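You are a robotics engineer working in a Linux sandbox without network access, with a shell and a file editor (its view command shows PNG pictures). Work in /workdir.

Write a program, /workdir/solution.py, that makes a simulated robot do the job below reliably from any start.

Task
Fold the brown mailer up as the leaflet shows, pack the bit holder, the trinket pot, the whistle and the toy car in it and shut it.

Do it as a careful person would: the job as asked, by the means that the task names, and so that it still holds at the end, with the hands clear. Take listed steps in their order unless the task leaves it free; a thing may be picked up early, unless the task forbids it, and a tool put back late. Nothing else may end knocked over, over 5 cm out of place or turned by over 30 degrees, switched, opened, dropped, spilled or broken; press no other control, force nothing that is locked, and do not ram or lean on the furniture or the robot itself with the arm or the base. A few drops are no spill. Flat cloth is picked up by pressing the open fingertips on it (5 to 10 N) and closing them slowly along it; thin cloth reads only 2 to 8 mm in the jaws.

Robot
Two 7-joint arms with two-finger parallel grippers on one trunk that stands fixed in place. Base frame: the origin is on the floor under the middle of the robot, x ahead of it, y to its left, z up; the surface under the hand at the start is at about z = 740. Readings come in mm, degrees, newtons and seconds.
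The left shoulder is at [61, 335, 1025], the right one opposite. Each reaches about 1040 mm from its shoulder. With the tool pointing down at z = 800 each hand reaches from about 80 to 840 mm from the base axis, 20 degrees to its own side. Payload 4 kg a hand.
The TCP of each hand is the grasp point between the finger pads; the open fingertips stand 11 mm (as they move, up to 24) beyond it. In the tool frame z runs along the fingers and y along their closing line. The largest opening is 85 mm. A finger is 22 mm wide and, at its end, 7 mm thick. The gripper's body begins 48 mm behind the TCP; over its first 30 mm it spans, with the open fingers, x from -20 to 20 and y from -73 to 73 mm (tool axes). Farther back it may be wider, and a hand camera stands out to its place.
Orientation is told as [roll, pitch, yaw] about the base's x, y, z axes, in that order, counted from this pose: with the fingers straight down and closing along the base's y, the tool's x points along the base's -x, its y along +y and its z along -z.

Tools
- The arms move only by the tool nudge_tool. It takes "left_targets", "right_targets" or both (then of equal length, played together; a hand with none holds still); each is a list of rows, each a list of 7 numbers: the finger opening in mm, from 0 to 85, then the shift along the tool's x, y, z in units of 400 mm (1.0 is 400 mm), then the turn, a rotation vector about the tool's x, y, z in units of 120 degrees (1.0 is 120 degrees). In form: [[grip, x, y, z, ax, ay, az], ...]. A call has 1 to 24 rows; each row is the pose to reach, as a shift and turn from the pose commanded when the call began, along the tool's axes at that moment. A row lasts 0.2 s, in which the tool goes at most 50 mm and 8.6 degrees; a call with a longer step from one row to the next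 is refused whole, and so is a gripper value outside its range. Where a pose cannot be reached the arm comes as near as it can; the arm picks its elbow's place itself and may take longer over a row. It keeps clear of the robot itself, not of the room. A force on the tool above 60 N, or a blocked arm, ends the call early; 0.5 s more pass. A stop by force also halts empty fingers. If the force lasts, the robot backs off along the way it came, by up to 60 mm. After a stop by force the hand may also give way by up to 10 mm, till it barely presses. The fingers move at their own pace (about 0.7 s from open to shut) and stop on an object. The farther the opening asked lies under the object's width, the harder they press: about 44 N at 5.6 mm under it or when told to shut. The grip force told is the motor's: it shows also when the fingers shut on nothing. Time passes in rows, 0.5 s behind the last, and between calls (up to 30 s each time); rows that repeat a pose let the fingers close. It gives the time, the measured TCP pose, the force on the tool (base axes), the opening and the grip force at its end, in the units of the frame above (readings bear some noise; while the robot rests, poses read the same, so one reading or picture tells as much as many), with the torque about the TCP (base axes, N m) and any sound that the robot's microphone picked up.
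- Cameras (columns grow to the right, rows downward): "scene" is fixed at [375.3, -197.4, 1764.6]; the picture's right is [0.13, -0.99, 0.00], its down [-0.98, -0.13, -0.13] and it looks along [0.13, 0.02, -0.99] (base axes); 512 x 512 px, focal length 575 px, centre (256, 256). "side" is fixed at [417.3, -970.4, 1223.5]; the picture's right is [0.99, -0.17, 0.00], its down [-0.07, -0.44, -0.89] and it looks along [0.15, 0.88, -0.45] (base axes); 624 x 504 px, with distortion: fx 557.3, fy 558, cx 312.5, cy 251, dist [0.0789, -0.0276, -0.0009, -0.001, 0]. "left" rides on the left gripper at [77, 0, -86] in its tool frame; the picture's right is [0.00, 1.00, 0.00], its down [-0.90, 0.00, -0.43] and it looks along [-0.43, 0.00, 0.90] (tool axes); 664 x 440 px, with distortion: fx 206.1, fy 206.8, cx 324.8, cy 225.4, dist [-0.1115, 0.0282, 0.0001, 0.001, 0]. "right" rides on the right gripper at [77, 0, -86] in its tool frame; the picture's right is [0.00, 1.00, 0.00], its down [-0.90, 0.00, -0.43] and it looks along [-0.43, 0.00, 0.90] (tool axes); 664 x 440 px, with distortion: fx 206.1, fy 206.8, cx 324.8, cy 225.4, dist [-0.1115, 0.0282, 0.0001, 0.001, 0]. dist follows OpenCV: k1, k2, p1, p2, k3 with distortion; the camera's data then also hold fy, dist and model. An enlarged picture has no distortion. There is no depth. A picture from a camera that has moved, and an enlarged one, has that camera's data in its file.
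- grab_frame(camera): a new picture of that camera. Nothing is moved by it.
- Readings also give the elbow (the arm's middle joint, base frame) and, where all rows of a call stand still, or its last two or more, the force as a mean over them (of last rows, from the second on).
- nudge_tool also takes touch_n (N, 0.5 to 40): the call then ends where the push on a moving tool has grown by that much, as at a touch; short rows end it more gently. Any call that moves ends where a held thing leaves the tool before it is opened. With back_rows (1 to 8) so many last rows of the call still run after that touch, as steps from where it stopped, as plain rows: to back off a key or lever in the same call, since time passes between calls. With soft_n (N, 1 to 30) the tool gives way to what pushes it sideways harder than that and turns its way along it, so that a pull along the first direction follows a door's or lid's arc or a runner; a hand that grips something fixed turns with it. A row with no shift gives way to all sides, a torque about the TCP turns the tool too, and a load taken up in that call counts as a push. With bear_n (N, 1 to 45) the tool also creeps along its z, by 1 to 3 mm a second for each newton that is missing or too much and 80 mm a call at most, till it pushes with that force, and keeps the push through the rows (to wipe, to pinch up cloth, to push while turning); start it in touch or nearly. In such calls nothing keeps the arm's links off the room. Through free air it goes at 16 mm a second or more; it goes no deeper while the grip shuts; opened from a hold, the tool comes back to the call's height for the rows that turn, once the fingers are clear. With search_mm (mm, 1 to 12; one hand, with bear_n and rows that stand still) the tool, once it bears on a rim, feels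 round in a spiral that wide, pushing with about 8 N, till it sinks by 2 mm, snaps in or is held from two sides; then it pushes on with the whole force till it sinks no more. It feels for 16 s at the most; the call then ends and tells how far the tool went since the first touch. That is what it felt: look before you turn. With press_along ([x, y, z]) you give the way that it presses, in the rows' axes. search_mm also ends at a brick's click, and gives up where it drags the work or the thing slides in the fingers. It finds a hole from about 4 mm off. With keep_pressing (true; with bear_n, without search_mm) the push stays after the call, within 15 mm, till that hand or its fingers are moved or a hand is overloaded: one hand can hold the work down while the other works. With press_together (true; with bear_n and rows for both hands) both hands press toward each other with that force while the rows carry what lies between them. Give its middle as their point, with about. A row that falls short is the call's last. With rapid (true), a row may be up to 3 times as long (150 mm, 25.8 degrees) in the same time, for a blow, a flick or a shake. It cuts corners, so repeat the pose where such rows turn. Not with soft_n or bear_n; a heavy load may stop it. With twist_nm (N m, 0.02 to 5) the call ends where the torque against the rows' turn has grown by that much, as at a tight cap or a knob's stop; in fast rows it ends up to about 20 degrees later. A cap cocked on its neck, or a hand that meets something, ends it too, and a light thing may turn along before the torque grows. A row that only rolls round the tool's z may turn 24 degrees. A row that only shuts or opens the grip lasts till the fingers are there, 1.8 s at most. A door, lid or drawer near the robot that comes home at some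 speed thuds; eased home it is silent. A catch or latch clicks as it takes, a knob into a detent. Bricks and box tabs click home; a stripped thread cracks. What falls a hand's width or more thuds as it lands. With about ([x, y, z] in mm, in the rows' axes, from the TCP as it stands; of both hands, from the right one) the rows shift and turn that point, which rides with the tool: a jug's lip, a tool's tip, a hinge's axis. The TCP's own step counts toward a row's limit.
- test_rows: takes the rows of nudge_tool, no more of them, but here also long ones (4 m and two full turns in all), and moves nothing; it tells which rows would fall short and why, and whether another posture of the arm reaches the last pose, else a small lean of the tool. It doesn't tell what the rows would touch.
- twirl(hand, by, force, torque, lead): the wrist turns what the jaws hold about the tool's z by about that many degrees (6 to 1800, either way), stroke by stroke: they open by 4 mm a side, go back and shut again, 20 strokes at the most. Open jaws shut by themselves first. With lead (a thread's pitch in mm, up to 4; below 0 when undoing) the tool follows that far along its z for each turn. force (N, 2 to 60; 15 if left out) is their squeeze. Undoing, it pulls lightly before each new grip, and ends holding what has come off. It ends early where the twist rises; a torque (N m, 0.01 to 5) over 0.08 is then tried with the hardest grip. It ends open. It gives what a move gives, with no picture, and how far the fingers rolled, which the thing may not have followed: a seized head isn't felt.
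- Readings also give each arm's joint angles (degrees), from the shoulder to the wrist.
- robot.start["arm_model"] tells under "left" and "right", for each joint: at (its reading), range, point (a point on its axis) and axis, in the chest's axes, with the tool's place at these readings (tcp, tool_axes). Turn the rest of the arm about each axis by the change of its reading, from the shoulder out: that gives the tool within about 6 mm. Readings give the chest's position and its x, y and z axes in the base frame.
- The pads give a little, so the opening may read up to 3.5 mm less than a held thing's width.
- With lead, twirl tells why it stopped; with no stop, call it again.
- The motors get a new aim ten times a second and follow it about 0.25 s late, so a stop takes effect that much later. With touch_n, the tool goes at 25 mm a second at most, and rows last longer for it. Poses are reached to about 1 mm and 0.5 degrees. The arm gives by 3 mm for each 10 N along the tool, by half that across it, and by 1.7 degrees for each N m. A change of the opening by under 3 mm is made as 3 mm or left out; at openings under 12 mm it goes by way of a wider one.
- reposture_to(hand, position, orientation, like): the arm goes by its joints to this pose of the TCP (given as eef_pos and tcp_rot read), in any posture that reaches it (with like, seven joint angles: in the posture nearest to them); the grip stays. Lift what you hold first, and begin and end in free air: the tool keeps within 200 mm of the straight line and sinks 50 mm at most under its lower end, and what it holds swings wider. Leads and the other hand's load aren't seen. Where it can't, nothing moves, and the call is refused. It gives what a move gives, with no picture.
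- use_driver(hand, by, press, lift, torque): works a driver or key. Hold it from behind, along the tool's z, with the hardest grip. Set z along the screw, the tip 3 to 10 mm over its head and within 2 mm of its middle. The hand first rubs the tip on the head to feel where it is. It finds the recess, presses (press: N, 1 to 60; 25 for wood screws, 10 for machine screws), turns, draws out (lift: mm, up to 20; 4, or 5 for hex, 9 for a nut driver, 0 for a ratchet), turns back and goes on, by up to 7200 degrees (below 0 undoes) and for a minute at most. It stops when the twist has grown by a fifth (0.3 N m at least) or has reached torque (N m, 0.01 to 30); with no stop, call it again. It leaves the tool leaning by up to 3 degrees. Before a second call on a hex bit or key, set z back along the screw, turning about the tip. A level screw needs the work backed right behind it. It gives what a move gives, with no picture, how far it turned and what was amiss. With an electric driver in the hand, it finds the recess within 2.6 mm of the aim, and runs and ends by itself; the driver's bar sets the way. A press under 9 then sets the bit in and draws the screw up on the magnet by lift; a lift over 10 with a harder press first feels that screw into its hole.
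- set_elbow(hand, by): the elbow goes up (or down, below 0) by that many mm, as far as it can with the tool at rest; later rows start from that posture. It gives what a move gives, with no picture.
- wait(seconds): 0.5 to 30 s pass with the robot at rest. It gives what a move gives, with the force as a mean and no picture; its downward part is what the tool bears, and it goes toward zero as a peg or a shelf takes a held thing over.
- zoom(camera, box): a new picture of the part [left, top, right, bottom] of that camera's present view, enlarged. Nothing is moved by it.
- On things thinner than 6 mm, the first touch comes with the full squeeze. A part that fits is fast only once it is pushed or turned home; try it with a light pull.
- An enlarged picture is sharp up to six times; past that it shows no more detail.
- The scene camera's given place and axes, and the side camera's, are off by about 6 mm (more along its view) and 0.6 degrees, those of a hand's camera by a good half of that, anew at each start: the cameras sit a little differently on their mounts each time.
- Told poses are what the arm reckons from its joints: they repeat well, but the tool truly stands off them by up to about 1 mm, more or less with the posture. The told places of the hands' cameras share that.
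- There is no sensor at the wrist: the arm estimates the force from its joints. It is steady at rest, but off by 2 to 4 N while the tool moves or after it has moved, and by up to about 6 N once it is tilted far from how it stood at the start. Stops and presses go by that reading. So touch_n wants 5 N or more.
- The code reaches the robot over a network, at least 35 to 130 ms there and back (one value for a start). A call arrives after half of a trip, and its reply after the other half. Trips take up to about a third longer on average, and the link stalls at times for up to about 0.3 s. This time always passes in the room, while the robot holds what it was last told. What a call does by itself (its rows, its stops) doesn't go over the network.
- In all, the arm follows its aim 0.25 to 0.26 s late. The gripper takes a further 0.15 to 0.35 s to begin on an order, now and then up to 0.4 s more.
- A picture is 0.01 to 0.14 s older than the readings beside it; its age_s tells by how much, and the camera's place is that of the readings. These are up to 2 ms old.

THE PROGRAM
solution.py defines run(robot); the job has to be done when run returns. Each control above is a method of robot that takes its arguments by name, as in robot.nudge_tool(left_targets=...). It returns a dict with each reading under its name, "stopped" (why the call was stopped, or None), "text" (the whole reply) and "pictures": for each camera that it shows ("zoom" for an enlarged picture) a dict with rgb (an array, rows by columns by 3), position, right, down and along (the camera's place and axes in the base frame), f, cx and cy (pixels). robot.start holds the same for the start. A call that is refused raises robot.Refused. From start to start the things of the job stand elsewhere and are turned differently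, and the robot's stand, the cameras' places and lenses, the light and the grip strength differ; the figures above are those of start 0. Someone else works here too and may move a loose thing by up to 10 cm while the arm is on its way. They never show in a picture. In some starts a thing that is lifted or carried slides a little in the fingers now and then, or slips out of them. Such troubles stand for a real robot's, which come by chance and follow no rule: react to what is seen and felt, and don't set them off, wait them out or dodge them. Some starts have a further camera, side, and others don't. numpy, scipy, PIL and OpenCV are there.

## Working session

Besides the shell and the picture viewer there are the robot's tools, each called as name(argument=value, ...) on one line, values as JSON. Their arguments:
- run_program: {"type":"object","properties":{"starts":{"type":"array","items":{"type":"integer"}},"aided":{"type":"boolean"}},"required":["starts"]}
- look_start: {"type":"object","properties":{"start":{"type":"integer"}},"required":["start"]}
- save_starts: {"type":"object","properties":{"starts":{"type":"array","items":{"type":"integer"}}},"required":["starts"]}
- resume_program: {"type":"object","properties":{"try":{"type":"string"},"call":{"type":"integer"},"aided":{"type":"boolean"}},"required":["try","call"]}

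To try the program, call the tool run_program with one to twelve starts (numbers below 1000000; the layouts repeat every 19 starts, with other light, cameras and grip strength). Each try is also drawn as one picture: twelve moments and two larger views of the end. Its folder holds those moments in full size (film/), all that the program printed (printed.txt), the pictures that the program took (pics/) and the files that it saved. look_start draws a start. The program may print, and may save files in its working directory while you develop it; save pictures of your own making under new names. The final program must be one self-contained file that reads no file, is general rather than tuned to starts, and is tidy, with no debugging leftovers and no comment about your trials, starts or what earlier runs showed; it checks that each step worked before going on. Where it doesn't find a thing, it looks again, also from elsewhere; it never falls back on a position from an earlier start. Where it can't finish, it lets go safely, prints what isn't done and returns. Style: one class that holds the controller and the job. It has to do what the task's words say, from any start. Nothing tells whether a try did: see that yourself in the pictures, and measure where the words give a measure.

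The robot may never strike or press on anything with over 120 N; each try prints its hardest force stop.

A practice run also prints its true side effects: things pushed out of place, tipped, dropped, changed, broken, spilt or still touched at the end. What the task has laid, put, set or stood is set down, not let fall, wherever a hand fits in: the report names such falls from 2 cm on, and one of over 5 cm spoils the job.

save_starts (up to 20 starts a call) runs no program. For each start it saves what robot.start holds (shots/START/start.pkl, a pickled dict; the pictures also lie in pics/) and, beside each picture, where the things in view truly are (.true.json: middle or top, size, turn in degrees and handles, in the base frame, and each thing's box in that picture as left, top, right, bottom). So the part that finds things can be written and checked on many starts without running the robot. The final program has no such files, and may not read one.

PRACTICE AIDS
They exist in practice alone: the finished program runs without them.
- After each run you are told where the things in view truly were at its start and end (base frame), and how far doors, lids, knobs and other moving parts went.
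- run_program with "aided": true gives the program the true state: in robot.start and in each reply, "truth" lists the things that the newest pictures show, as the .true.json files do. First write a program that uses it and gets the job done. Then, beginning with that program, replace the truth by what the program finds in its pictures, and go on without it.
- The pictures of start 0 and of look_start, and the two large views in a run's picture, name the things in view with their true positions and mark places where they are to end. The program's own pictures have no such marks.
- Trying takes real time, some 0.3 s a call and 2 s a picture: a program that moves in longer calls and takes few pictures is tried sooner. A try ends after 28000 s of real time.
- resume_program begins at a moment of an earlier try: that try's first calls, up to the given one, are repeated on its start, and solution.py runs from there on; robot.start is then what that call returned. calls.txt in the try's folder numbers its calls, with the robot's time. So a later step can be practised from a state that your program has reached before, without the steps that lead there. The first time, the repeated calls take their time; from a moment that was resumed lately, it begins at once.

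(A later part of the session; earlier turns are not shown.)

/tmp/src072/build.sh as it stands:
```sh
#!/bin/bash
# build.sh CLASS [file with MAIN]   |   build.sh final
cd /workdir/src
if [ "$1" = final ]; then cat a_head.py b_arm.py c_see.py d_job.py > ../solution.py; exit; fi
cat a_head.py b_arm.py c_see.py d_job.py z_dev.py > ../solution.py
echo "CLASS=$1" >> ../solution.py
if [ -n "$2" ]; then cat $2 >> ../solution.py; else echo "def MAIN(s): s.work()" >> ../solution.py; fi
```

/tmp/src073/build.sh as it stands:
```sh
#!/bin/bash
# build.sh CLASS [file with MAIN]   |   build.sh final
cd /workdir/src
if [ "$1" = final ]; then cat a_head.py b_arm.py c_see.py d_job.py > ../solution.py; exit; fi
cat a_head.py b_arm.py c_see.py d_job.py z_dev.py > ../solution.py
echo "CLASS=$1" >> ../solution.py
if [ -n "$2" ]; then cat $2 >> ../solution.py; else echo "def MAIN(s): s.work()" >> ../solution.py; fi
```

```bash
cd /workdir; sed -n 1,330p src/d_job.py
```

```text
    # ---- Holding and moving the mailer

    def hold(self, hand, x, y, lean, back=0, force=30, level=CARD, **how):
        """Press the mailer down at (x, y), keep pressing, and measure where it then lies."""
        height = level + 2 + 11 * sin(lean) + 7 * abs(sin(back))
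        self.retire(OTHER[hand])
        for _ in range(4):
            self.approach(hand, self.pose(hand, (x, y, 125), lean, back, **how))
            self.look()
            if np.hypot(*(self.fingertip(hand)[:2] - (x, y))) > 15:
                continue
            self.move(hand, self.pose(hand, (x, y, max(height + 20, 80)), lean, back, **how))
            self.move(hand, self.pose(hand, (x, y, height), lean, back, **how), step=20)
            self.press({hand: [self.present(hand)]}, force, dwell=4, keep_pressing=True)
            if force > 20:  # the arm bends sideways under the push; take that strain off the card
                position, *rest = self.present(hand)
                eased = position + SIDE_GIVE * self.force(hand) * (1, 1, 0)
                self.press({hand: [(eased, *rest)]}, force, step=4, dwell=2, keep_pressing=True)
            self.look()
            if np.linalg.norm(self.fingertip(hand) - (x, y, height)) < 15:
                return
            self.rise(hand, 125 - self.fingertip(hand)[2])
        raise RuntimeError("the mailer cannot be held down")

    def spot(self, to_tray, to_leaflet, farthest):
        """A place for the mailer with that much room toward the tray and the leaflet, within the arms' reach."""
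        y = self.tray[:, 1].min() - to_tray
        behind = self.leaflet[np.argsort(abs(self.leaflet[:, 1] - y))[:100], 0].min()
        return np.array([min(behind - to_leaflet, farthest + y / 4), y])

    def packing_spot(self):
        """A place near enough for the left hand to reach straight down into the mailer."""
        y = max(self.place[1], min(self.tray[:, 1].min() - 165, -110))
        return np.array([min(self.place[0], 620 + 0.8 * y), y])

    def square_up(self, _):
        """Turn and slide the flat blank with both hands till it lies square in the free room."""
        goal = apply(on_table(*self.spot(250, 330, 465), SQUARE), PIVOT)[:2]
        for _ in range(10):
            way = goal - apply(on_table(*self.place), PIVOT)[:2]
            swing = wrap(SQUARE - self.place[2])
            if abs(swing) < 3 and np.linalg.norm(way) < 9:
                return True
            self.stroke(way, np.clip(1.15 * swing, -40, 40) if np.linalg.norm(way) < 30 or abs(swing) < 25 else 0)
        return False

    def stroke(self, way, swing):
        """Press on two flaps at opposite ends of the blank and carry it along and round."""
        middle, yaw = apply(on_table(*self.place), PIVOT)[:2], self.place[2]
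        ends = [((-190, 0), (190, 0)), ((0, -90), (0, 262)), ((-120, -88), (112, 190)), ((120, -88), (-112, 190))]
        ends += [pair[::-1] for pair in ends]
        ends = max(ends, key=lambda pair: turn(Z, yaw + swing / 2)[1, :2] @ np.subtract(*pair))

        def place(part):
            return np.array([*middle + way * part - turn(Z, yaw + swing * part)[:2] @ PIVOT, yaw + swing * part])

        def both(height, *parts):
            paths = {hand: [] for hand in HANDS}
            for hand, end in zip(HANDS, ends):
                back = np.clip((420 - apply(on_table(*place(0.5)), (*end, 0))[0]) / 8, -10, 15)
                for part in parts:
                    x, y, _ = apply(on_table(*place(part)), (*end, 0))
                    frame = on_table(x, y, SQUARE + swing * (part - 0.5))
                    paths[hand].append(self.pose(hand, (0, 0, height), 10, back, frame=frame))
            return paths

        self.play(both(130, 0))
        self.aim = {hand: self.tool(hand) for hand in HANDS}
        self.look()
        if np.linalg.norm(self.place[:2] - place(0)[:2]) > 10:
            return
        self.play(both(9, 0), step=30)
        self.press(both(9, 0), 12, dwell=4)
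        height = np.mean([self.fingertip(hand)[2] for hand in HANDS])
        self.press(both(height, *np.linspace(0, 1, 7)[1:]), 12, step=10, swing=2.8)
        self.play(both(60, 1))
        self.place = place(1)
        self.overlook(on_table(*middle + way, SQUARE))
        self.look(loose=True)

    def overlook(self, frame):
        """Take both hands to their waiting poses beside a place."""
        self.play({hand: [self.beside(hand, frame=frame)] for hand in HANDS})
        self.aim = {hand: self.tool(hand) for hand in HANDS}
        self.mend_posture("left")

    def slide_to(self, goal):
        """Drag the mailer by its base."""
        if np.linalg.norm(goal - self.place[:2]) > 15:
            self.hold("left", -15, -10, 10, force=10)
            way = goal - self.place[:2]
            position, rotation = self.tool("left")
            self.press({"left": [(position + [*way * (1.08 + 6 / np.linalg.norm(way)), 0], rotation, 0)]}, 10, step=8)
            self.place = np.array([*goal, self.place[2]])
            self.rise("left", 120)
            self.retire("right")
            self.look(loose=True)
        return np.linalg.norm(goal - self.place[:2]) <= 15

    # ---- Folding

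    @contextmanager
    def folding(self, hand, folded, lookout=None):
        """After the moves of a fold, even if they were cut short, take the hands off and measure its creases."""
        try:
            yield
        except (RuntimeError, self.robot.Refused) as trouble:
            print("A move was cut short:", trouble)
            self.let_go()
        self.retire(hand, OTHER[hand])
        if lookout:
            self.approach(hand, self.pose(hand, *lookout))
        self.look(folded)

    def pry(self, hand, name, crease, out, length, bite, **how):
        """Push a fingertip into the cut edge of a flat panel and lift the edge by friction, till it rests well off the table."""
        def at(distance, height):
            return self.behind(hand, np.array([*crease, height]) + out * distance, out, -CARD / 2, **how)

        for deep in bite + np.array([0, 2, 4, 2]):
            self.approach(hand, at(length + 6, 110), at(length + 6, 50), at(length + 6, 8))
            self.move(hand, at(length + 6, -2.5), at(length - 2, -2), at(length - deep, -1), at(length - deep, -0.3), step=5)
            self.move(hand, *[at(length * cos(a) - deep * cos(a / 1.5), (length - 6) * sin(a)) for a in range(7, 43, 7)])
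            self.move(hand, *[at((length - 9.5) * cos(a), (length - 6.5) * sin(a)) for a in (48, 56, 64)])
            self.move(hand, at(0.62 * length, 0.78 * length), at(length + 8, 0.7 * length), at(length + 20, 120))
            self.look({name: 28})
            if self.angles[name] > LIFTED:
                return
        raise RuntimeError("an edge of the blank cannot be lifted")

    def push_over(self, hand, crease, out, length, start, end, lean=0, **how):
        """Get behind a lifted panel with the back of the fingers and turn it from one angle to another."""
        poses = []
        for angle in np.linspace(start, end, int(abs(end - start) / 9) + 2):
            radius = length if angle < 90 else length - 13
            distance = radius * cos(angle) + CARD / 2 * sin(angle)
            height = radius * sin(angle) + CARD / 2 * (1 - cos(angle)) - 13 * (angle < 90)
            at = np.array([*crease, max(height, 2)]) + out * distance
            poses.append(self.behind(hand, at, out, -CARD / 2, lean=np.interp(angle, [50, 120], [0, lean]), **how))
        self.move(hand, *poses)

    def lift_wing(self, attempt):
        """Raise the right wing off the table, as a handle for the lid."""
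        crease, length = (86, 205), 49
        with self.folding("right", {"right wing": 35}):
            self.hold("left", -20, 175, 30, opening=40)
            self.pry("right", "right wing", crease, X, length, 9 + attempt, lean=-2, camera=Y)
            self.move("right", *[self.pose("right", (x, 205, z), camera=Y) for x, z in ((152, 50), (148, 6))])
            self.push_over("right", crease, X, length, 22, 66, camera=Y)
            self.push_over("right", crease, X, length, 66, 25, camera=Y)
            self.move("right", self.shifted(self.present("right"), (15, 0, 70)))
        return self.angles["right wing"] > 22

    def fold_back_wall(self, attempt):
        """Take the lid by its wing and swing it over, which folds the back wall."""
        def grasp(back, lid, wing, opening=0, reach=28):
            panel = fold({"back": back, "lid": lid, "right wing": wing}, on_table(*self.place))["right wing"]
            return self.pointing((86 + reach, 203, CARD / 2), -turn(Z, 15) @ X, Y, opening, frame=panel)

        if self.angles["back"] < 10 and self.angles["right wing"] <= 22 and not self.lift_wing(attempt):
            return False
        with self.folding("right", {"back": 72, "lid": -14, "right wing": 0}):
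            self.hold("left", -50, -42, 10, -10, force=35)
            back, lid, wing = (self.angles[name] for name in ("back", "lid", "right wing"))
            wing, raised = (42, 50) if back < 10 else (wing, wing)
            self.move("right", self.pose("right", (200, 200, 130), 20, camera=Y))
            self.approach("right", grasp(back, lid, raised, 40, 90))
            self.move("right", grasp(back, lid, wing, 40, 65), grasp(back, lid, wing, 40, 48), grasp(back, lid, raised, 34))
            self.move("right", grasp(back, lid, raised), dwell=3)
            path = [(10, 0, 48), (20, 0, 42), (30, 0, 35), (45, 0, 25), (60, 0, 15), (75, -2, 8), (90, -7, 0),
                    (110, -18, -5), (125, -28, -10), (135, -36, -12), (143, -42, -12), (150, -48, -12)]
            self.move("right", *[grasp(*state) for state in path if state[0] > back], step=20, swing=6)
            self.pause(6)
            self.move("right", grasp(125, -35, -12), grasp(100, -25, -10), grasp(80, -15, 5))
            self.move("right", grasp(80, -15, 5, 40), dwell=2)
            self.move("right", grasp(80, -15, 8, 40, 70))
            self.approach("right", self.pose("right", (220, 70, 165), 45, camera=Y))
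        return self.angles["back"] > 58

    def fold_front_wall(self, attempt):
        crease, outside = (45, -HALF_DEPTH), -HALF_DEPTH - WALL - 15
        with self.folding("right", {"front": 75}):
            self.hold("left", -15, 15, 30, force=38)
            if self.angles["front"] < LIFTED:
                self.pry("right", "front", (30, -HALF_DEPTH), -Y, WALL, 14 + attempt, back=2)
            self.approach("right", *[self.pose("right", (45, outside, z)) for z in (110, 40, 8)])
            self.push_over("right", crease, -Y, WALL, 22, 134, lean=25)
            self.pause(6)
            self.push_over("right", crease, -Y, WALL, 134, 60, lean=25)
            self.move("right", self.shifted(self.present("right"), (40, -10, 70)))
        return self.angles["front"] > 58

    def fold_ear(self, hand, wall):
        side, end = SIDE[hand], 1 if wall == "back" else -1

        def at(angle, gap=0, height=0):
            tip = np.array([side * (95 + 44 * cos(angle)), end * (68 - 44 * sin(angle)), 36 + height])
            face = np.array([side * sin(angle), end * cos(angle), 0])
            past = np.interp(angle, [40, 100], [0, 1])  # how far the hand has got past the lid's wing
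            lean, back, skew = (40 - 10 * past, -10 * min(1, angle / 90), past) if wall == "back" else (15, 0, 1)
            return self.behind(hand, tip, face, gap, lean=lean, back=back, camera=-0.45 * skew * Y - side * X)

        start = at(0, 22)
        self.approach(hand, self.shifted(start, (side * 55, 0, 100)), self.shifted(start, (side * 30, 0, 20)), start)
        self.move(hand, *map(at, np.linspace(0, 132, 14)))
        self.pause(5)
        self.move(hand, *map(at, np.linspace(132, 60, 7)), at(60, 15), at(60, 50, 70))

    def fold_ears(self, hand, _):
        ears = {wall: f"{hand} {wall} ear" for wall in ("front", "back") if self.angles[f"{hand} {wall} ear"] <= 58}
        with self.folding(hand, dict.fromkeys(ears.values(), 74)):
            self.hold(OTHER[hand], -SIDE[hand] * 30, 0, 25, force=25)
            for wall in ears:
                self.fold_ear(hand, wall)
        return all(self.angles[ear] > 58 for ear in ears.values())

    def raise_side(self, hand, attempt):
        """Lift the side flap by its edge, get under it and stand the outer wall up."""
        def at(x, z, lean):
            return self.pose(hand, (SIDE[hand] * x, 0, z), lean, edge=(11, 0))

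        with self.folding(hand, side_angles(hand, 52, 5, 31)):
            self.hold(OTHER[hand], -SIDE[hand] * 40, 0, 20)
            if self.angles[hand + " outer"] + self.angles[hand + " inner"] < LIFTED:
                self.pry(hand, hand + " inner", (SIDE[hand] * 156.2, 0), SIDE[hand] * X, 62.5, 9 + attempt, lean=-2)
            self.approach(hand, at(226, 120, 10), at(226, 38, 10), at(222, 18, 30))
            self.move(hand, at(195, 18, 30), at(180, 24, 30), at(170, 36, 30), at(155, 56, 30), step=10)
            self.move(hand, at(135, 72, 25), at(115, 81, 20), at(90, 83, 15), at(70, 78, 10), at(55, 72, 10), step=12)
            self.pause(3)
            self.move(hand, at(90, 92, 10), at(130, 92, 10), at(175, 95, 10), at(195, 130, 10))
        return self.angles[hand + " outer"] > 35

    def hold_walls_upright(self, hand):
        """Press on both ears of a side with open fingers, which draws the front and back walls up.

        Walls that lean out lift the ears into the way of the ridge, and walls that lean in catch it themselves.
        """
        def at(opening, z, tilt=0):
            return self.pose(hand, (SIDE[hand] * 104, 0, z), 0, tilt, opening=opening)

        self.retire(OTHER[hand])
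        for _ in range(2):
            self.approach(hand, at(85, 135))
            self.look()
            if np.hypot(*(self.fingertip(hand)[:2] - (SIDE[hand] * 104, 0))) < 15:
                break
        self.move(hand, at(85, 69), step=25)
        for opening, z in ((85, 61), (71, 58), (58, 55.5)):
            self.move(hand, at(opening, z), dwell=1)
        self.angles[hand + " outer"], lack, skew, tilt = min(28, self.angles[hand + " outer"]), 3, 0, 0
        for _ in range(6):
            z, tilt = max(43, z - 1.3 * np.clip(lack, -3, 3)), np.clip(tilt + 0.6 * skew, -5, 5)
            self.move(hand, at(55, z, tilt), dwell=1)
            self.look({"front": 86, "back": 85})
            lack, skew = UPRIGHT - (self.angles["front"] + self.angles["back"]) / 2, self.angles["front"] - self.angles["back"]
            if abs(lack) < 1 and abs(skew) < 2:
                return

    def crease_ridge(self, hand):
        """Stand the wall up and press on its top, so that the narrow strip there folds as well."""
        def at(x, z, lean):
            return self.pose(hand, (SIDE[hand] * x, -4, z), lean, -5)

        self.approach(hand, at(215, 130, 20), at(215, 50, 35), dwell=1)
        self.move(hand, at(180, 42, 35), at(155, 44, 35), at(137, 57, 35), at(117, 65, 35), at(99, 68, 35),
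                  at(98, 66, 25), at(97, 62, 12), at(96, 57, 8), at(94, 52, 8), at(93, 48, 8), step=12, swing=5)
        self.pause(2)
        self.move(hand, at(95, 62, 8), at(102, 70, 8), at(130, 75, 8), at(170, 80, 8), step=15)

    def roll_in(self, hand):
        """Straddle the wall, draw the inner wall down, pinch both and push the tabs into their slots."""
        def at(x, z, opening):
            return self.pose(hand, (SIDE[hand] * (x + opening / 2), -4, z), 0, -10, camera=Y, opening=opening)

        self.move(hand, at(165, 100, 60), at(165, 80, 60), at(150, 77, 60), dwell=1)
        self.move(hand, *[at(x, z, 60) for x, z in ((124, 77), (92, 76), (70, 70), (57, 63), (55, 55))], step=12)
        self.move(hand, at(61, 53, 48), dwell=3)
        self.move(hand, at(55, 50, 48), *[at(x, z, 102 - x) for x, z in ((57, 42), (60, 34), (65, 23), (70, 12))],
                  step=4, dwell=1)
        if self.opening(hand) < 40:
            self.move(hand, *[at(x, 12, 100 - x) for x in range(73, 89, 3)], step=1, dwell=2)
            self.move(hand, at(92.5, 12, 5), dwell=4)
        if self.opening(hand) > 15:
            raise RuntimeError("the inner wall is caught in the jaws")
        self.move(hand, at(92.5, -5, 5), step=1.5, dwell=2)
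        self.move(hand, at(92.5, 6, 5))
        self.move(hand, at(75, 7, 40), dwell=3)
        self.move(hand, at(62, 15, 66), at(54, 30, 85), dwell=2)
        self.approach(hand, *[at(x, z, 85) for x, z in ((50, 55), (58, 80), (75, 110))], step=20)

    def unroll(self, hand):
        """Lay a side that has sprung out again flat on the table, so that it can be rolled in anew."""
        def at(x, z):
            return self.pose(hand, (SIDE[hand] * x, 0, z))

        with self.folding(hand, side_angles(hand, 25, 20, 35)):
            self.hold(OTHER[hand], -SIDE[hand] * 55, 0, 0 if self.locked(OTHER[hand]) else 12, camera=-Y)
            self.approach(hand, at(170, 125), at(58, 125), at(58, 64), dwell=1)
            self.move(hand, at(100, 63), at(122, 45), at(150, 38), at(178, 26), at(198, 8), at(200, 1), step=12)
            self.pause(2)
            self.move(hand, at(200, 12), at(175, 40), at(140, 70), at(130, 125), step=20)

    def lock_side(self, hand, attempt):
        """Fold the inner wall down over the ears and press its tabs home."""
        def on_ridge(z):
            return self.pose(hand, (SIDE[hand] * 94, -4, z), 8, -5)

        other = OTHER[hand]
        if attempt > 0 and not self.locked(hand):
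            self.unroll(hand)
        with self.folding(hand, side_angles(hand, *LOCKED)):
            if self.locked(other):
                self.hold(other, SIDE[other] * 94, -4, 8, -5, force=22, level=RIM + 3)
            else:
                self.hold_walls_upright(other)
            self.clicks = 0
            if not self.locked(hand):
                self.crease_ridge(hand)
                self.angles.update(side_angles(hand, *SPRUNG))
                self.roll_in(hand)
            self.retire(hand)
            self.angles.update({f"{hand} {wall} ear": 87 for wall in ("front", "back")})
            self.look(side_angles(hand, *LOCKED))
            if self.locked(hand):
                self.angles.update(side_angles(hand, *LOCKED), front=88, back=88)
                self.approach(hand, on_ridge(125))
                self.move(hand, on_ridge(64), step=15)
                self.move(hand, on_ridge(48 - 3 * attempt), step=3, dwell=2)
            else:
                self.angles.update(front=78, back=77)
```

```bash
cd /workdir; sed -n 330,600p src/d_job.py; cat src/z_dev.py
```

```text
                self.angles.update(front=78, back=77)
        if self.locked(hand):
            self.angles.update(side_angles(hand, *LOCKED), front=88, back=88)
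        return self.locked(hand) and (self.clicks > 0 or attempt > 0)

    def fold_wing(self, hand, attempt):
        """Push the wing far past square, so that it springs back to square."""
        out = SIDE[hand] * X

        def at(angle, gap=0):
            lid = turn(X, self.lid_slope())
            up, inward = lid @ Y, lid @ Z
            tip = (np.array([0, HALF_DEPTH + 4, RIM]) + out * 87.5 + up * np.interp(angle, [0, 130], [32, 48])
                   + np.interp(angle, [90, 140], [30, 36]) * (out * cos(angle) + inward * sin(angle)))
            return self.behind(hand, tip, out * sin(angle) - inward * cos(angle), gap,
                               lean=np.interp(angle, [50, 150], [38, 25]), back=np.interp(angle, [50, 150], [0, -25]))

        with self.folding(hand, {hand + " wing": 90, "lid": -12}):
            self.hold(OTHER[hand], -SIDE[hand] * 10, -5, 20, force=25)
            start, end = at(0, 20), 160 + 4 * attempt
            self.approach(hand, self.shifted(start, out * 80 + 40 * Z), self.shifted(start, out * 40 + 10 * Z), start)
            self.move(hand, *map(at, np.linspace(0, end, 17)))
            self.pause(4)
            self.move(hand, *map(at, np.linspace(end, 80, 8)), at(80, 15), at(80, 50))
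        return self.angles[hand + " wing"] > 77

    def fold_tuck(self, _):
        """Grip the tuck flap from above and lay the lid back under it."""
        def grasp(lid, lean, opening=0, reach=22):
            flap = turn(X, lean) @ Z
            at = np.array([30, HALF_DEPTH + 4, RIM]) + LID * (turn(X, lid) @ Y) + reach * flap
            return self.pointing(at, -flap, -X, opening)

        with self.folding("right", {"lid": -32, "tuck": 57}, lookout=((210, 50, 220), 40)):
            self.hold("left", -10, -5, 20, force=25)
            slope = self.lid_slope() + 2
            tilt = max(0, slope + self.angles["tuck"] - 90)
            self.approach("right", self.shifted(grasp(slope, tilt, 70, 100), (150, -40, 0)), grasp(slope, tilt, 70, 100))
            self.move("right", grasp(slope, tilt, 70, 26), step=25)
            self.move("right", grasp(slope, tilt), dwell=3)
            self.move("right", grasp(60, max(10, tilt)), grasp(40, 22), grasp(28, 32), grasp(18, 40), step=20, swing=5)
            self.pause(4)
            self.move("right", grasp(30, 30), grasp(50, 20), grasp(60, 25), step=20)
            self.move("right", grasp(60, 25, 40), dwell=2)
            self.move("right", grasp(60, 25, 40, 90), self.shifted(grasp(60, 15, 40, 90), (170, -40, 0)))
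        self.retire("right")
        return self.angles["tuck"] > 42

    def shut(self, _):
        """Swing the lid over, pinch the tuck flap in behind the front wall and press the lid home."""
        hinge = np.array([28, HALF_DEPTH, RIM])

        def way(angle):
            return turn(X, angle) @ Y

        def far_finger(at, lean, opening):
            return self.pointing(at - way(lean) * opening / 2, -way(90 + lean), -X, opening)

        def on_lid(angle, reach=95):
            return hinge + reach * way(angle) + CARD / 2 * way(angle - 90)

        def draw(angle, opening=85):
            return far_finger(on_lid(angle) if angle >= 90 else hinge + LID * way(angle) + [0, CARD / 2, -20], 0, opening)

        def pinch(angle, tuck, lean=20, reach=28):
            near = hinge + LID * way(angle) + reach * way(angle + tuck) + CARD / 2 * way(angle + tuck - 90)
            opening = (on_lid(angle) - near) @ way(angle - 90) / (way(lean) @ way(angle - 90))
            return far_finger(near + opening * way(lean), lean, opening)

        with self.folding("right", {"lid": 90, "tuck": 88}):
            self.move("left", self.pose("left", (-200, -30, 160), 10, camera=Y))
            self.hold("left", -100, -10, 25, force=25, level=RIM + 2, camera=-X)
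            slope = self.lid_slope()
            above = far_finger(hinge + [0, max(LID * cos(slope) + 27, -10), 190], 0, 85)
            self.approach("right", self.shifted(above, (170, -40, 0)), above)
            if slope < 155:
                self.move("right", self.shifted(above, (LID * sin(slope) - 212) * Z), step=25)
                self.move("right", *[draw(a) for a in (55, 65, 75, *range(90, 151, 10)) if a > slope - 5], step=15)
                self.move("right", draw(150, 60), dwell=3)
                for stage in ([(150, 60, 0), (150, 70, 5), (150, 80, 10)], [(150, 90, 15), (150, 103), (150, 118)],
                              [(155, 118), (159, 116), (163, 112, 20, 25)]):
                    self.move("right", *[pinch(*state) for state in stage], step=5, swing=4, dwell=2)
                self.move("right", far_finger(on_lid(164, 82), 15, 52), far_finger(on_lid(165, 85), 8, 52), step=5, swing=4)
            else:
                self.move("right", far_finger(on_lid(150, 88), 0, 52), step=25)
            self.move("right", *[far_finger(on_lid(angle, 88), 0, 52) for angle in (167, 177, 184)], step=5, swing=4, dwell=2)
            self.rise("right", 70)
        views = self.look()
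        tucked, *outside = (self.evidence(views, {**self.angles, "tuck": angle}, "sharp")[0] for angle in (90, *range(30, 72, 3)))
        return self.lid_slope() > 176 and max(outside) < tucked + 20

    # ---- Packing

    def over(self, frame, z, opening):
        """The left hand straight above the origin of a frame, closing along its y."""
        return self.pose("left", (0, 0, z), opening=opening, frame=frame)

    def go_over(self, frame, opening):
        """Take the left hand to a place by way of the mailer's left front corner, clear of the lid and its wings."""
        mailer = on_table(*self.place)
        yaw = np.degrees(np.arctan2(frame[:, 0] @ mailer[:, 1], frame[:, 0] @ mailer[:, 0]))
        gate = mailer @ rigid(turn(Z, max(yaw, -65)), (-200, -25, 0))
        ends = apply(np.linalg.inv(mailer), [self.aim["left"][0], frame[:3, 3]])
        path = [gate, frame] if ends[:, 0].max() > -195 else [frame]
        self.approach("left", *[self.over(stop, CARRY, opening) for stop in path], step=30)

    def best_grip(self, name, things):
        """The frame of a grip across a thing in which the gripper keeps clear of the others and of the mailer."""
        points, spot = things[name]
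        obstacles = np.vstack([folded_marks(fold(self.angles, on_table(*self.place)))[0]] + [
            np.insert(others[::12], 2, TABLE + 18, axis=1) for other, (others, _) in things.items() if other != name])
        half = THINGS[name][1] / 2 + 8

        def cost(yaw):
            frame = on_table(*spot, SQUARE + yaw)
            x, y, z = apply(np.linalg.inv(frame), obstacles).T
            fingers = (z > 8) & (abs(x) < 12 + 8 * (z > 40)) & (abs(y) < half + np.interp(z, [20, 90], [7, 45]))
            camera = (z > 85) & (abs(x - 55) < 60) & (abs(y) < 40)
            turned = 1 - self.aim["left"][1][:, 0] @ frame[:3, 0]
            return np.ptp(points @ frame[:2, 1]) + min(4, 0.3 * np.sum(fingers | camera)) + 2 * turned

        return on_table(*spot, SQUARE + min(np.arange(-70, 111, 2), key=cost))

    def aim_at(self, name):
        """Find a thing and stand over it with open jaws. Returns the frame of the grip and the thing's middle."""
        aside = rigid(np.eye(3), -24 * X)  # from there the fingers hide no part of the thing
        tray, opening = self.tray.mean(axis=0), THINGS[name][1] + 16
        beside = [apply(on_table(*self.place), (x, y, 0))[:2] for x, y in ((-130, -20), (-130, -120), (-200, 60))]
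        for spot in (tray, *beside):
            self.approach("left", self.pose("left", (-75, 0, 150), 10, opening=opening, frame=on_table(*spot, SQUARE)))
            things = self.things_in(self.snap("left"), spot - (0, 50), 240)
            if name not in things:
                continue
            frame = self.best_grip(name, things)
            self.go_over(frame @ aside, opening)
            for _ in range(4):
                things = self.things_in(self.snap("left", frame[None, :3, 3], 110), frame[:2, 3], 130)
                if name not in things:
                    break
                frame, before = self.best_grip(name, things), frame
                if np.linalg.norm(frame[:3, 3] - before[:3, 3]) < 4 and frame[:, 0] @ before[:, 0] > cos(10):
                    self.approach("left", self.over(frame, CARRY, opening))
                    points = apply(np.linalg.inv(frame), np.insert(things[name][0], 2, TABLE, axis=1))
                    return frame, (points.min(axis=0) + points.max(axis=0)) / 2
                self.approach("left", self.over(frame @ aside, CARRY, opening))
            self.rise("left", 60)
        raise RuntimeError(f"the {name} is nowhere to be seen")

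    def lower(self, frame, opening):
        """Go down till the fingers or their load touch."""
        self.move("left", self.over(frame, 42, opening), step=15)
        self.move("left", self.over(frame, -4, opening), step=5, touch_n=8)

    def carry(self, name):
        """Pick a thing up and set it down in its place in the mailer."""
        _, width, (x, y), yaw = THINGS[name]
        frame, middle = self.aim_at(name)
        self.lower(frame, width + 16)
        floor = self.fingertip("left")[2]
        if floor > 14:
            raise RuntimeError(f"the fingers do not get down round the {name}")
        self.move("left", self.over(frame, floor + 4, width + 16))
        self.move("left", self.over(frame, floor + 4, 0), dwell=4)
        if abs(self.opening("left") - width) > 7:
            raise RuntimeError(f"the {name} is not in the jaws")
        self.carrying = True
        self.move("left", self.over(frame, CARRY, 0), step=30)
        slot = on_table(*self.place) @ rigid(turn(Z, yaw), (x, y, 0)) @ rigid(np.eye(3), (-middle[0], 0, 0))
        self.go_over(slot, 0)
        self.lower(slot, 0)
        self.carrying = False
        self.move("left", self.shifted(self.present("left", self.opening("left") + 9), Z), dwell=3)
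        self.rise("left", CARRY - self.fingertip("left")[2])

    def packed(self):
        """Look into the mailer: how far each thing that lies in it is from its place."""
        self.retire("left", "right")
        views = self.look()
        misses, into_mailer = {}, np.linalg.inv(on_table(*self.place))
        sights = [item for view in views for item in self.things_in(view, self.place[:2], 120).items()]
        for name, (points, _) in sorted(sights, key=lambda sight: len(sight[1][0])):
            middle = apply(into_mailer, [*points.mean(axis=0), TABLE])[:2]
            if np.all(abs(middle) < (88, HALF_DEPTH)):
                misses[name] = np.linalg.norm(middle - THINGS[name][2])
        return misses

    def pack(self, attempt):
        """Pack whatever is missing; a thing that lies astray in the mailer is set right once."""
        misses = self.packed()
        for name in THINGS:
            for _ in range(2):
                if name in misses and (misses[name] < 18 or attempt > 0):
                    break
                try:
                    self.carry(name)
                except (RuntimeError, self.robot.Refused) as trouble:
                    print("A move was cut short:", trouble)
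                    self.let_go()
                misses = self.packed()
        return len(misses) == len(THINGS)

    # ---- The job

    def steps(self):
        """The steps in the leaflet's order. Each takes the number of the attempt and tells whether it has worked."""
        def slide(spot, *room):
            return "sliding the mailer into free room", lambda _: self.slide_to(spot(*room))

        yield "finding the blank, the tray and the leaflet", self.survey
        yield "laying the blank square", self.square_up
        yield "folding the back wall", self.fold_back_wall
        yield slide(self.spot, 262, 212, 555)
        yield "folding the front wall", self.fold_front_wall
        for hand in ("right", "left"):
            yield f"folding the {hand} ears", partial(self.fold_ears, hand)
        yield "raising the left outer wall", partial(self.raise_side, "left")
        yield slide(self.spot, 215, 212, 555)
        yield "raising the right outer wall", partial(self.raise_side, "right")
        for hand in HANDS:
            yield f"locking the {hand} inner wall", partial(self.lock_side, hand)
        yield slide(self.packing_spot)
        for hand in HANDS:
            yield f"folding the {hand} wing", partial(self.fold_wing, hand)
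        yield "folding the tuck flap", self.fold_tuck
        yield "packing the four things", self.pack
        yield "shutting the lid", self.shut

    def accomplish(self, what, step):
        """Do a step till its own check says that it has worked; after trouble, let go and find the mailer anew."""
        lost = False
        for attempt in range(4):
            try:
                if lost and step != self.survey:
                    self.retire(*HANDS)
                    self.look(loose=True)
                if step(attempt):
                    return True
                lost = False
            except (RuntimeError, self.robot.Refused) as trouble:
                print(f"Trouble in {what}: {trouble}")
                lost = True
                with suppress(RuntimeError, self.robot.Refused):
                    self.let_go()
        return False

    def work(self):
        steps = list(self.steps())
        for number, (what, step) in enumerate(steps):
            if not self.accomplish(what, step):
                print("Not done:", "; ".join(what for what, _ in steps[number:] if "sliding" not in what))
                return
        print("The mailer is folded, packed and shut.")


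def run(robot):
    MailerPacker(robot).work()


import pickle, os, time, traceback
TRUE = {'back wall':'back','front wall':'front','lid':'lid','tuck flap':'tuck'}
for _h in HANDS:
    TRUE.update({f'{_h} back ear':f'{_h} back ear',f'{_h} front ear':f'{_h} front ear',f'{_h} lid wing':f'{_h} wing',f'{_h} outer wall':f'{_h} outer',f'{_h} wall top':f'{_h} top',f'{_h} inner wall':f'{_h} inner'})
def abbr(n): return ''.join(w[0] for w in n.split()).upper() if ' ' in n else n
class Dev(MailerPacker):
    def __init__(s, robot):
        s.T = {}; s.n = 0; s.logf = open('log.txt', 'w'); s.old = {}; s.nl = 0; s.elbow = -1e9; s.raw = []; s.shown = {}; s.skip = s.stop = None
        s.step = ''
        if 'left' not in robot.start['pictures']:
            robot.start['pictures'] = {h: robot.grab_frame(camera=h)['pictures'][h] for h in HANDS}
        super().__init__(robot); s.take(robot.start)
    def log(s, *a): print(*a, file=s.logf, flush=True)
    def take(s, r):
        t = r.get('truth')
        if t is not None:
            s.seen = {x['name']: x for x in (t.get('things', t) if isinstance(t, dict) else t)}; s.T.update(s.seen)
    def true_angles(s, T=None):
        T = T or s.T
        return {v: T['brown mailer ' + k]['now'] for k, v in TRUE.items() if 'brown mailer ' + k in T}
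    def call(s, control, **a):
        s.n += 1; r = super().call(control, **a); s.take(r)
        if control in ('zoom', 'grab_frame'): return r
        who = traceback.extract_stack()[::-1]; who = [f.name for f in who if f.name not in ('call','play','move','approach','press','pause','<lambda>','rise')][0]
        o = f"[{s.n}] {r['time_s']:.0f} {who}"; Rb = turn(Z, s.place[2])
        for h in HANDS:
            if h + '_targets' in a or a.get('hand') == h or control == 'wait':
                o += f" {h[0].upper()}({','.join('%.1f' % v for v in s.fingertip(h))}|{','.join('%.0f' % v for v in Rb.T @ r[h + '_contact_force'])}|{r[h + '_width']:.0f})"
        if s.T:
            now = {k: round(v) for k, v in s.true_angles().items()}; m = s.T.get('brown mailer')
            if m: now['box'] = (int(m['centre'][0]), int(m['centre'][1]), int(m['yaw']), int(m.get('tilt', 0)))
            o += ' ' + ' '.join(f'{abbr(k)}={v}'.replace(' ', '') for k, v in now.items() if v != s.old.get(k, 0)); s.old = now
        ex = [l[:140] for l in r['text'].split('\n') if not l.startswith(('left_', 'right_', 'chest', 'time_s')) and 'joints allow' not in l]
        if s.tray is not None and r['left_elbow'][0] > s.tray.mean(0)[0] - 290 and r['left_elbow'][1] > s.elbow: s.elbow = r['left_elbow'][1]; s.elbow_at = s.n
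        if 'leant' in r['text']: print('LEANT', s.n)
        s.log(o, *ex, '#', [int(v) for v in r['left_joint angles']], [int(v) for v in r['right_joint angles']], [int(v) for v in r['left_elbow']])
        return r
    def keep(s, **d):
        s.nl += 1
        def pack(v): return {**v, 'rgb': cv2.imencode('.jpg', v['rgb'][..., ::-1], [1, 97])[1]}
        pickle.dump({**d, 'views': [pack(v) for v in s.raw], 'state': s.state(), 'truth': dict(s.T), 'seen': list(s.shown), 'n': s.n, 'step': s.step, 'readings': {k: v for k, v in s.readings.items() if k.startswith(HANDS)}}, open(f'look{s.nl:03d}.pkl', 'wb'))
        s.raw = []; s.shown = {}
    def state(s):
        L = lambda a: None if a is None else np.round(a, 2).tolist()
        return dict(place=L(s.place), angles={k: round(float(v), 1) for k, v in s.angles.items()}, mount={h: L(m) for h, m in s.mount.items()}, card_tint={h: complex(c) for h, c in s.card_tint.items()}, tray=L(s.tray), leaflet=L(s.leaflet), grip={h: float(g) for h, g in s.grip.items()}, lens={h: {k: (complex(v) if k == 'centre' else np.asarray(v).tolist()) for k, v in c.items() if k != 'rgb'} for h, c in s.lens.items()})
    def restore(s, d):
        s.place = np.array(d['place']); s.angles = d['angles']; s.mount = {h: np.array(m) for h, m in d['mount'].items()}; s.card_tint = d['card_tint']; s.grip = d['grip']
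        s.tray, s.leaflet = np.array(d['tray']), np.array(d['leaflet'])
    def view_of(s, picture, hand):
        s.raw.append({**picture, 'hand': hand}); s.shown.update(getattr(s, 'seen', {})); return super().view_of(picture, hand)
    def quality(s, views):
        q = super().quality(views)
        if len(views) == 1: s.log('  view q', round(float(q), 2))
        return q
    def measure(s, *a):
        q = super().measure(*a); s.qs.append(round(float(q), 2)); return q
    def look(s, folded=(), loose=False):
        prior = dict(place=s.place.copy(), angles=dict(s.angles), folded=dict(folded), loose=loose, tag=''); s.qs = []; t0 = time.process_time()
        try: return super().look(folded, loose)
        finally:
            t = s.true_angles(s.shown) if s.T else {}; m = s.shown.get('brown mailer'); e = ''
            if m: e = s.place - [*m['centre'][:2], m['yaw']]; e[:2] = turn(Z, s.place[2])[:2, :2].T @ e[:2]; e = 'err ' + str(e.round(1).tolist())
            s.keep(**prior); f = {abbr(k): '%.0f' % s.angles[k] + ('/%.0f' % t[k] if k in t else '') for k in [*dict(folded), *(('front', 'back', 'lid') if folded else ())]}
            s.log('  look', s.nl, 'q', s.qs, s.place.round(1).tolist(), e, str(f).replace("'", '').replace(': ', '='), '%.1fs' % (time.process_time() - t0))
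    def things_in(s, view, middle, reach):
        r = super().things_in(view, middle, reach)
        if s.raw: s.keep(tag='thing', middle=middle, reach=reach)
        s.log('  things', s.nl, {abbr(k): (len(v[0]), v[1].round().tolist()) + (((v[0].mean(0) - s.T[k]['centre'][:2]).round().tolist(),) if k in s.T else ()) for k, v in r.items()}); return r
    def packed(s):
        r = super().packed(); s.log('  packed', {abbr(k): round(float(v)) for k, v in r.items()}); return r
    def let_go(s):
        s.log('LETGO', traceback.format_exc().strip().split('\n')[-1][:150]); print('  (call', s.n, ')'); super().let_go()
    def accomplish(s, what, step):
        if s.skip:
            if s.skip not in what: return True
            s.skip = None
        if s.stop and s.stop in what: raise KeyboardInterrupt
        s.step = what; s.log('==', what, 'call', s.n); print(repr((what, s.n, s.state())), file=open('state.txt', 'a'))
        def wrapped(a):
            n0 = s.n; ok = step(a)
            if not ok: print('FAILED', what, 'calls', n0, s.n); s.log('FAILED', what)
            return ok
        if step == s.survey:
            ok = super().accomplish(what, step); s.keep(tag='survey'); s.log('  survey', s.state()['mount'], s.card_tint, *((s.tray.mean(0).round(), s.leaflet[[0, -1]].round().tolist()) if ok else ())); return ok
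        return super().accomplish(what, wrapped)
def run(robot):
    s = CLASS(robot)
    try: MAIN(s)
    except KeyboardInterrupt: pass
    if s.tray is not None: print('elbow', int(s.elbow - s.tray.mean(0)[1]), 'at', getattr(s, 'elbow_at', 0), 'calls', s.n)
```

```bash
cd /workdir; cat dev/mk.py; echo ------; cat dev/clr.py; echo -----; cat dev/lg.sh; echo ----; cat dev/locks.py; ls runs | tail -12
```

```text
"""mk.py RUN LOOK 'body' : build Dev with the state saved at that look and this MAIN body"""
import sys,pickle,os,textwrap
d=pickle.load(open(f'/workdir/runs/{sys.argv[1]}/look{int(sys.argv[2]):03d}.pkl','rb'))['state']; d.pop('lens')
open('/tmp/main.py','w').write('def MAIN(s):\n    s.restore(%r)\n'%d+textwrap.indent(textwrap.dedent(sys.argv[3]).strip(),'    ')+'\n')
os.system('/workdir/src/build.sh Dev /tmp/main.py')
------
import numpy as np
def hand_dist(P, pose, reach):
    """distance from points to a rough hand model"""
    p,R,g=pose; L=(P-p)@R; x,y=abs(L[:,0]),abs(L[:,1]); s=reach(g)-L[:,2]; z=-L[:,2]
    def box(dx,dy,dz): 
        d=np.c_[dx,dy,dz]; return np.linalg.norm(np.maximum(d,0),axis=1)+np.minimum(d.max(1),0)
    W=np.interp(g,[0,85],[64,73]); half=np.minimum(W,g/2+np.interp(s,[0,6,7,46,72,80],[7,7,13,30,58,64]))
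    return np.min([box(x-11,(y-half)*.85,np.maximum(-s,z-60)),box(x-20,y-W,np.maximum(45-z,z-80)),box(x-38,y-48,np.maximum(80-z,z-170)),
                   box(abs(L[:,0]-72)-30,y-25,np.maximum(78-z,z-115))],axis=0)
-----
#!/bin/bash
# lg.sh RUN 'step' [n] [j]  : log lines of a step
f=/workdir/runs/$1/log.txt
awk -v p="== $2" 'index($0,p)==1{on=1;print;next} /^==/{on=0} on' $f | sed -E 's/(left|right) joints allow[^]]*\]//g' | head -${3:-60} | if [ -z "$4" ]; then sed 's/#.*//' | grep -v '^  look.*{}$'; else cat; fi | cut -c1-230
----
import sys,re,glob
for f in sorted(sum((glob.glob(f'/workdir/runs/{p}*/log.txt') for p in sys.argv[1:]),[])):
    st={}; o=None; k=0
    for l in list(open(f))+['== end']:
        l=l.split('#')[0]
        if l.startswith(('==','FAILED')):
            if o: print(f.split('/')[3],o)
            o=None
        if not l.startswith('['): continue
        for a,v in re.findall(r' (\w+)=(-?\d+)',l): st[a]=int(v)
        m=re.search(r'(crease_ridge|roll_in) ([LR])\(([^|]*)\|([^|]*)\|(\d+)',l)
        if not m: continue
        h=m.group(2); z=float(m.group(3).split(',')[2]); x=abs(float(m.group(3).split(',')[0])); g=lambda *n:'/'.join(str(st.get(h+a if a.isupper() else a)) for a in n)
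        if m.group(1)=='crease_ridge':
            if x>200: o=f'{h} walls {g("front","back")}'; k=0
            elif x<100 and h+'(' in l and l.count('(')>=2 and 'box' not in l: o+=f' crease {g("T","I")} ears {g("FE","BE")}'
        elif o:
            if z<14 and k==0: o+=f' draw {g("T","I")} w {g("front","back")}'; k=1
            if z<14 and int(m.group(5))<11 and k==1: o+=f' pinch {g("T","I")}'; k=2
            if 'click' in l: o+=f' CLICK z{z} F{m.group(4).split(",")[2]}'
071_start32
072_start19
072_start2
072_start27
072_start6
073_start2
074_start36
074_start46
074_start51
074_start6
075_start46
076_start46
```

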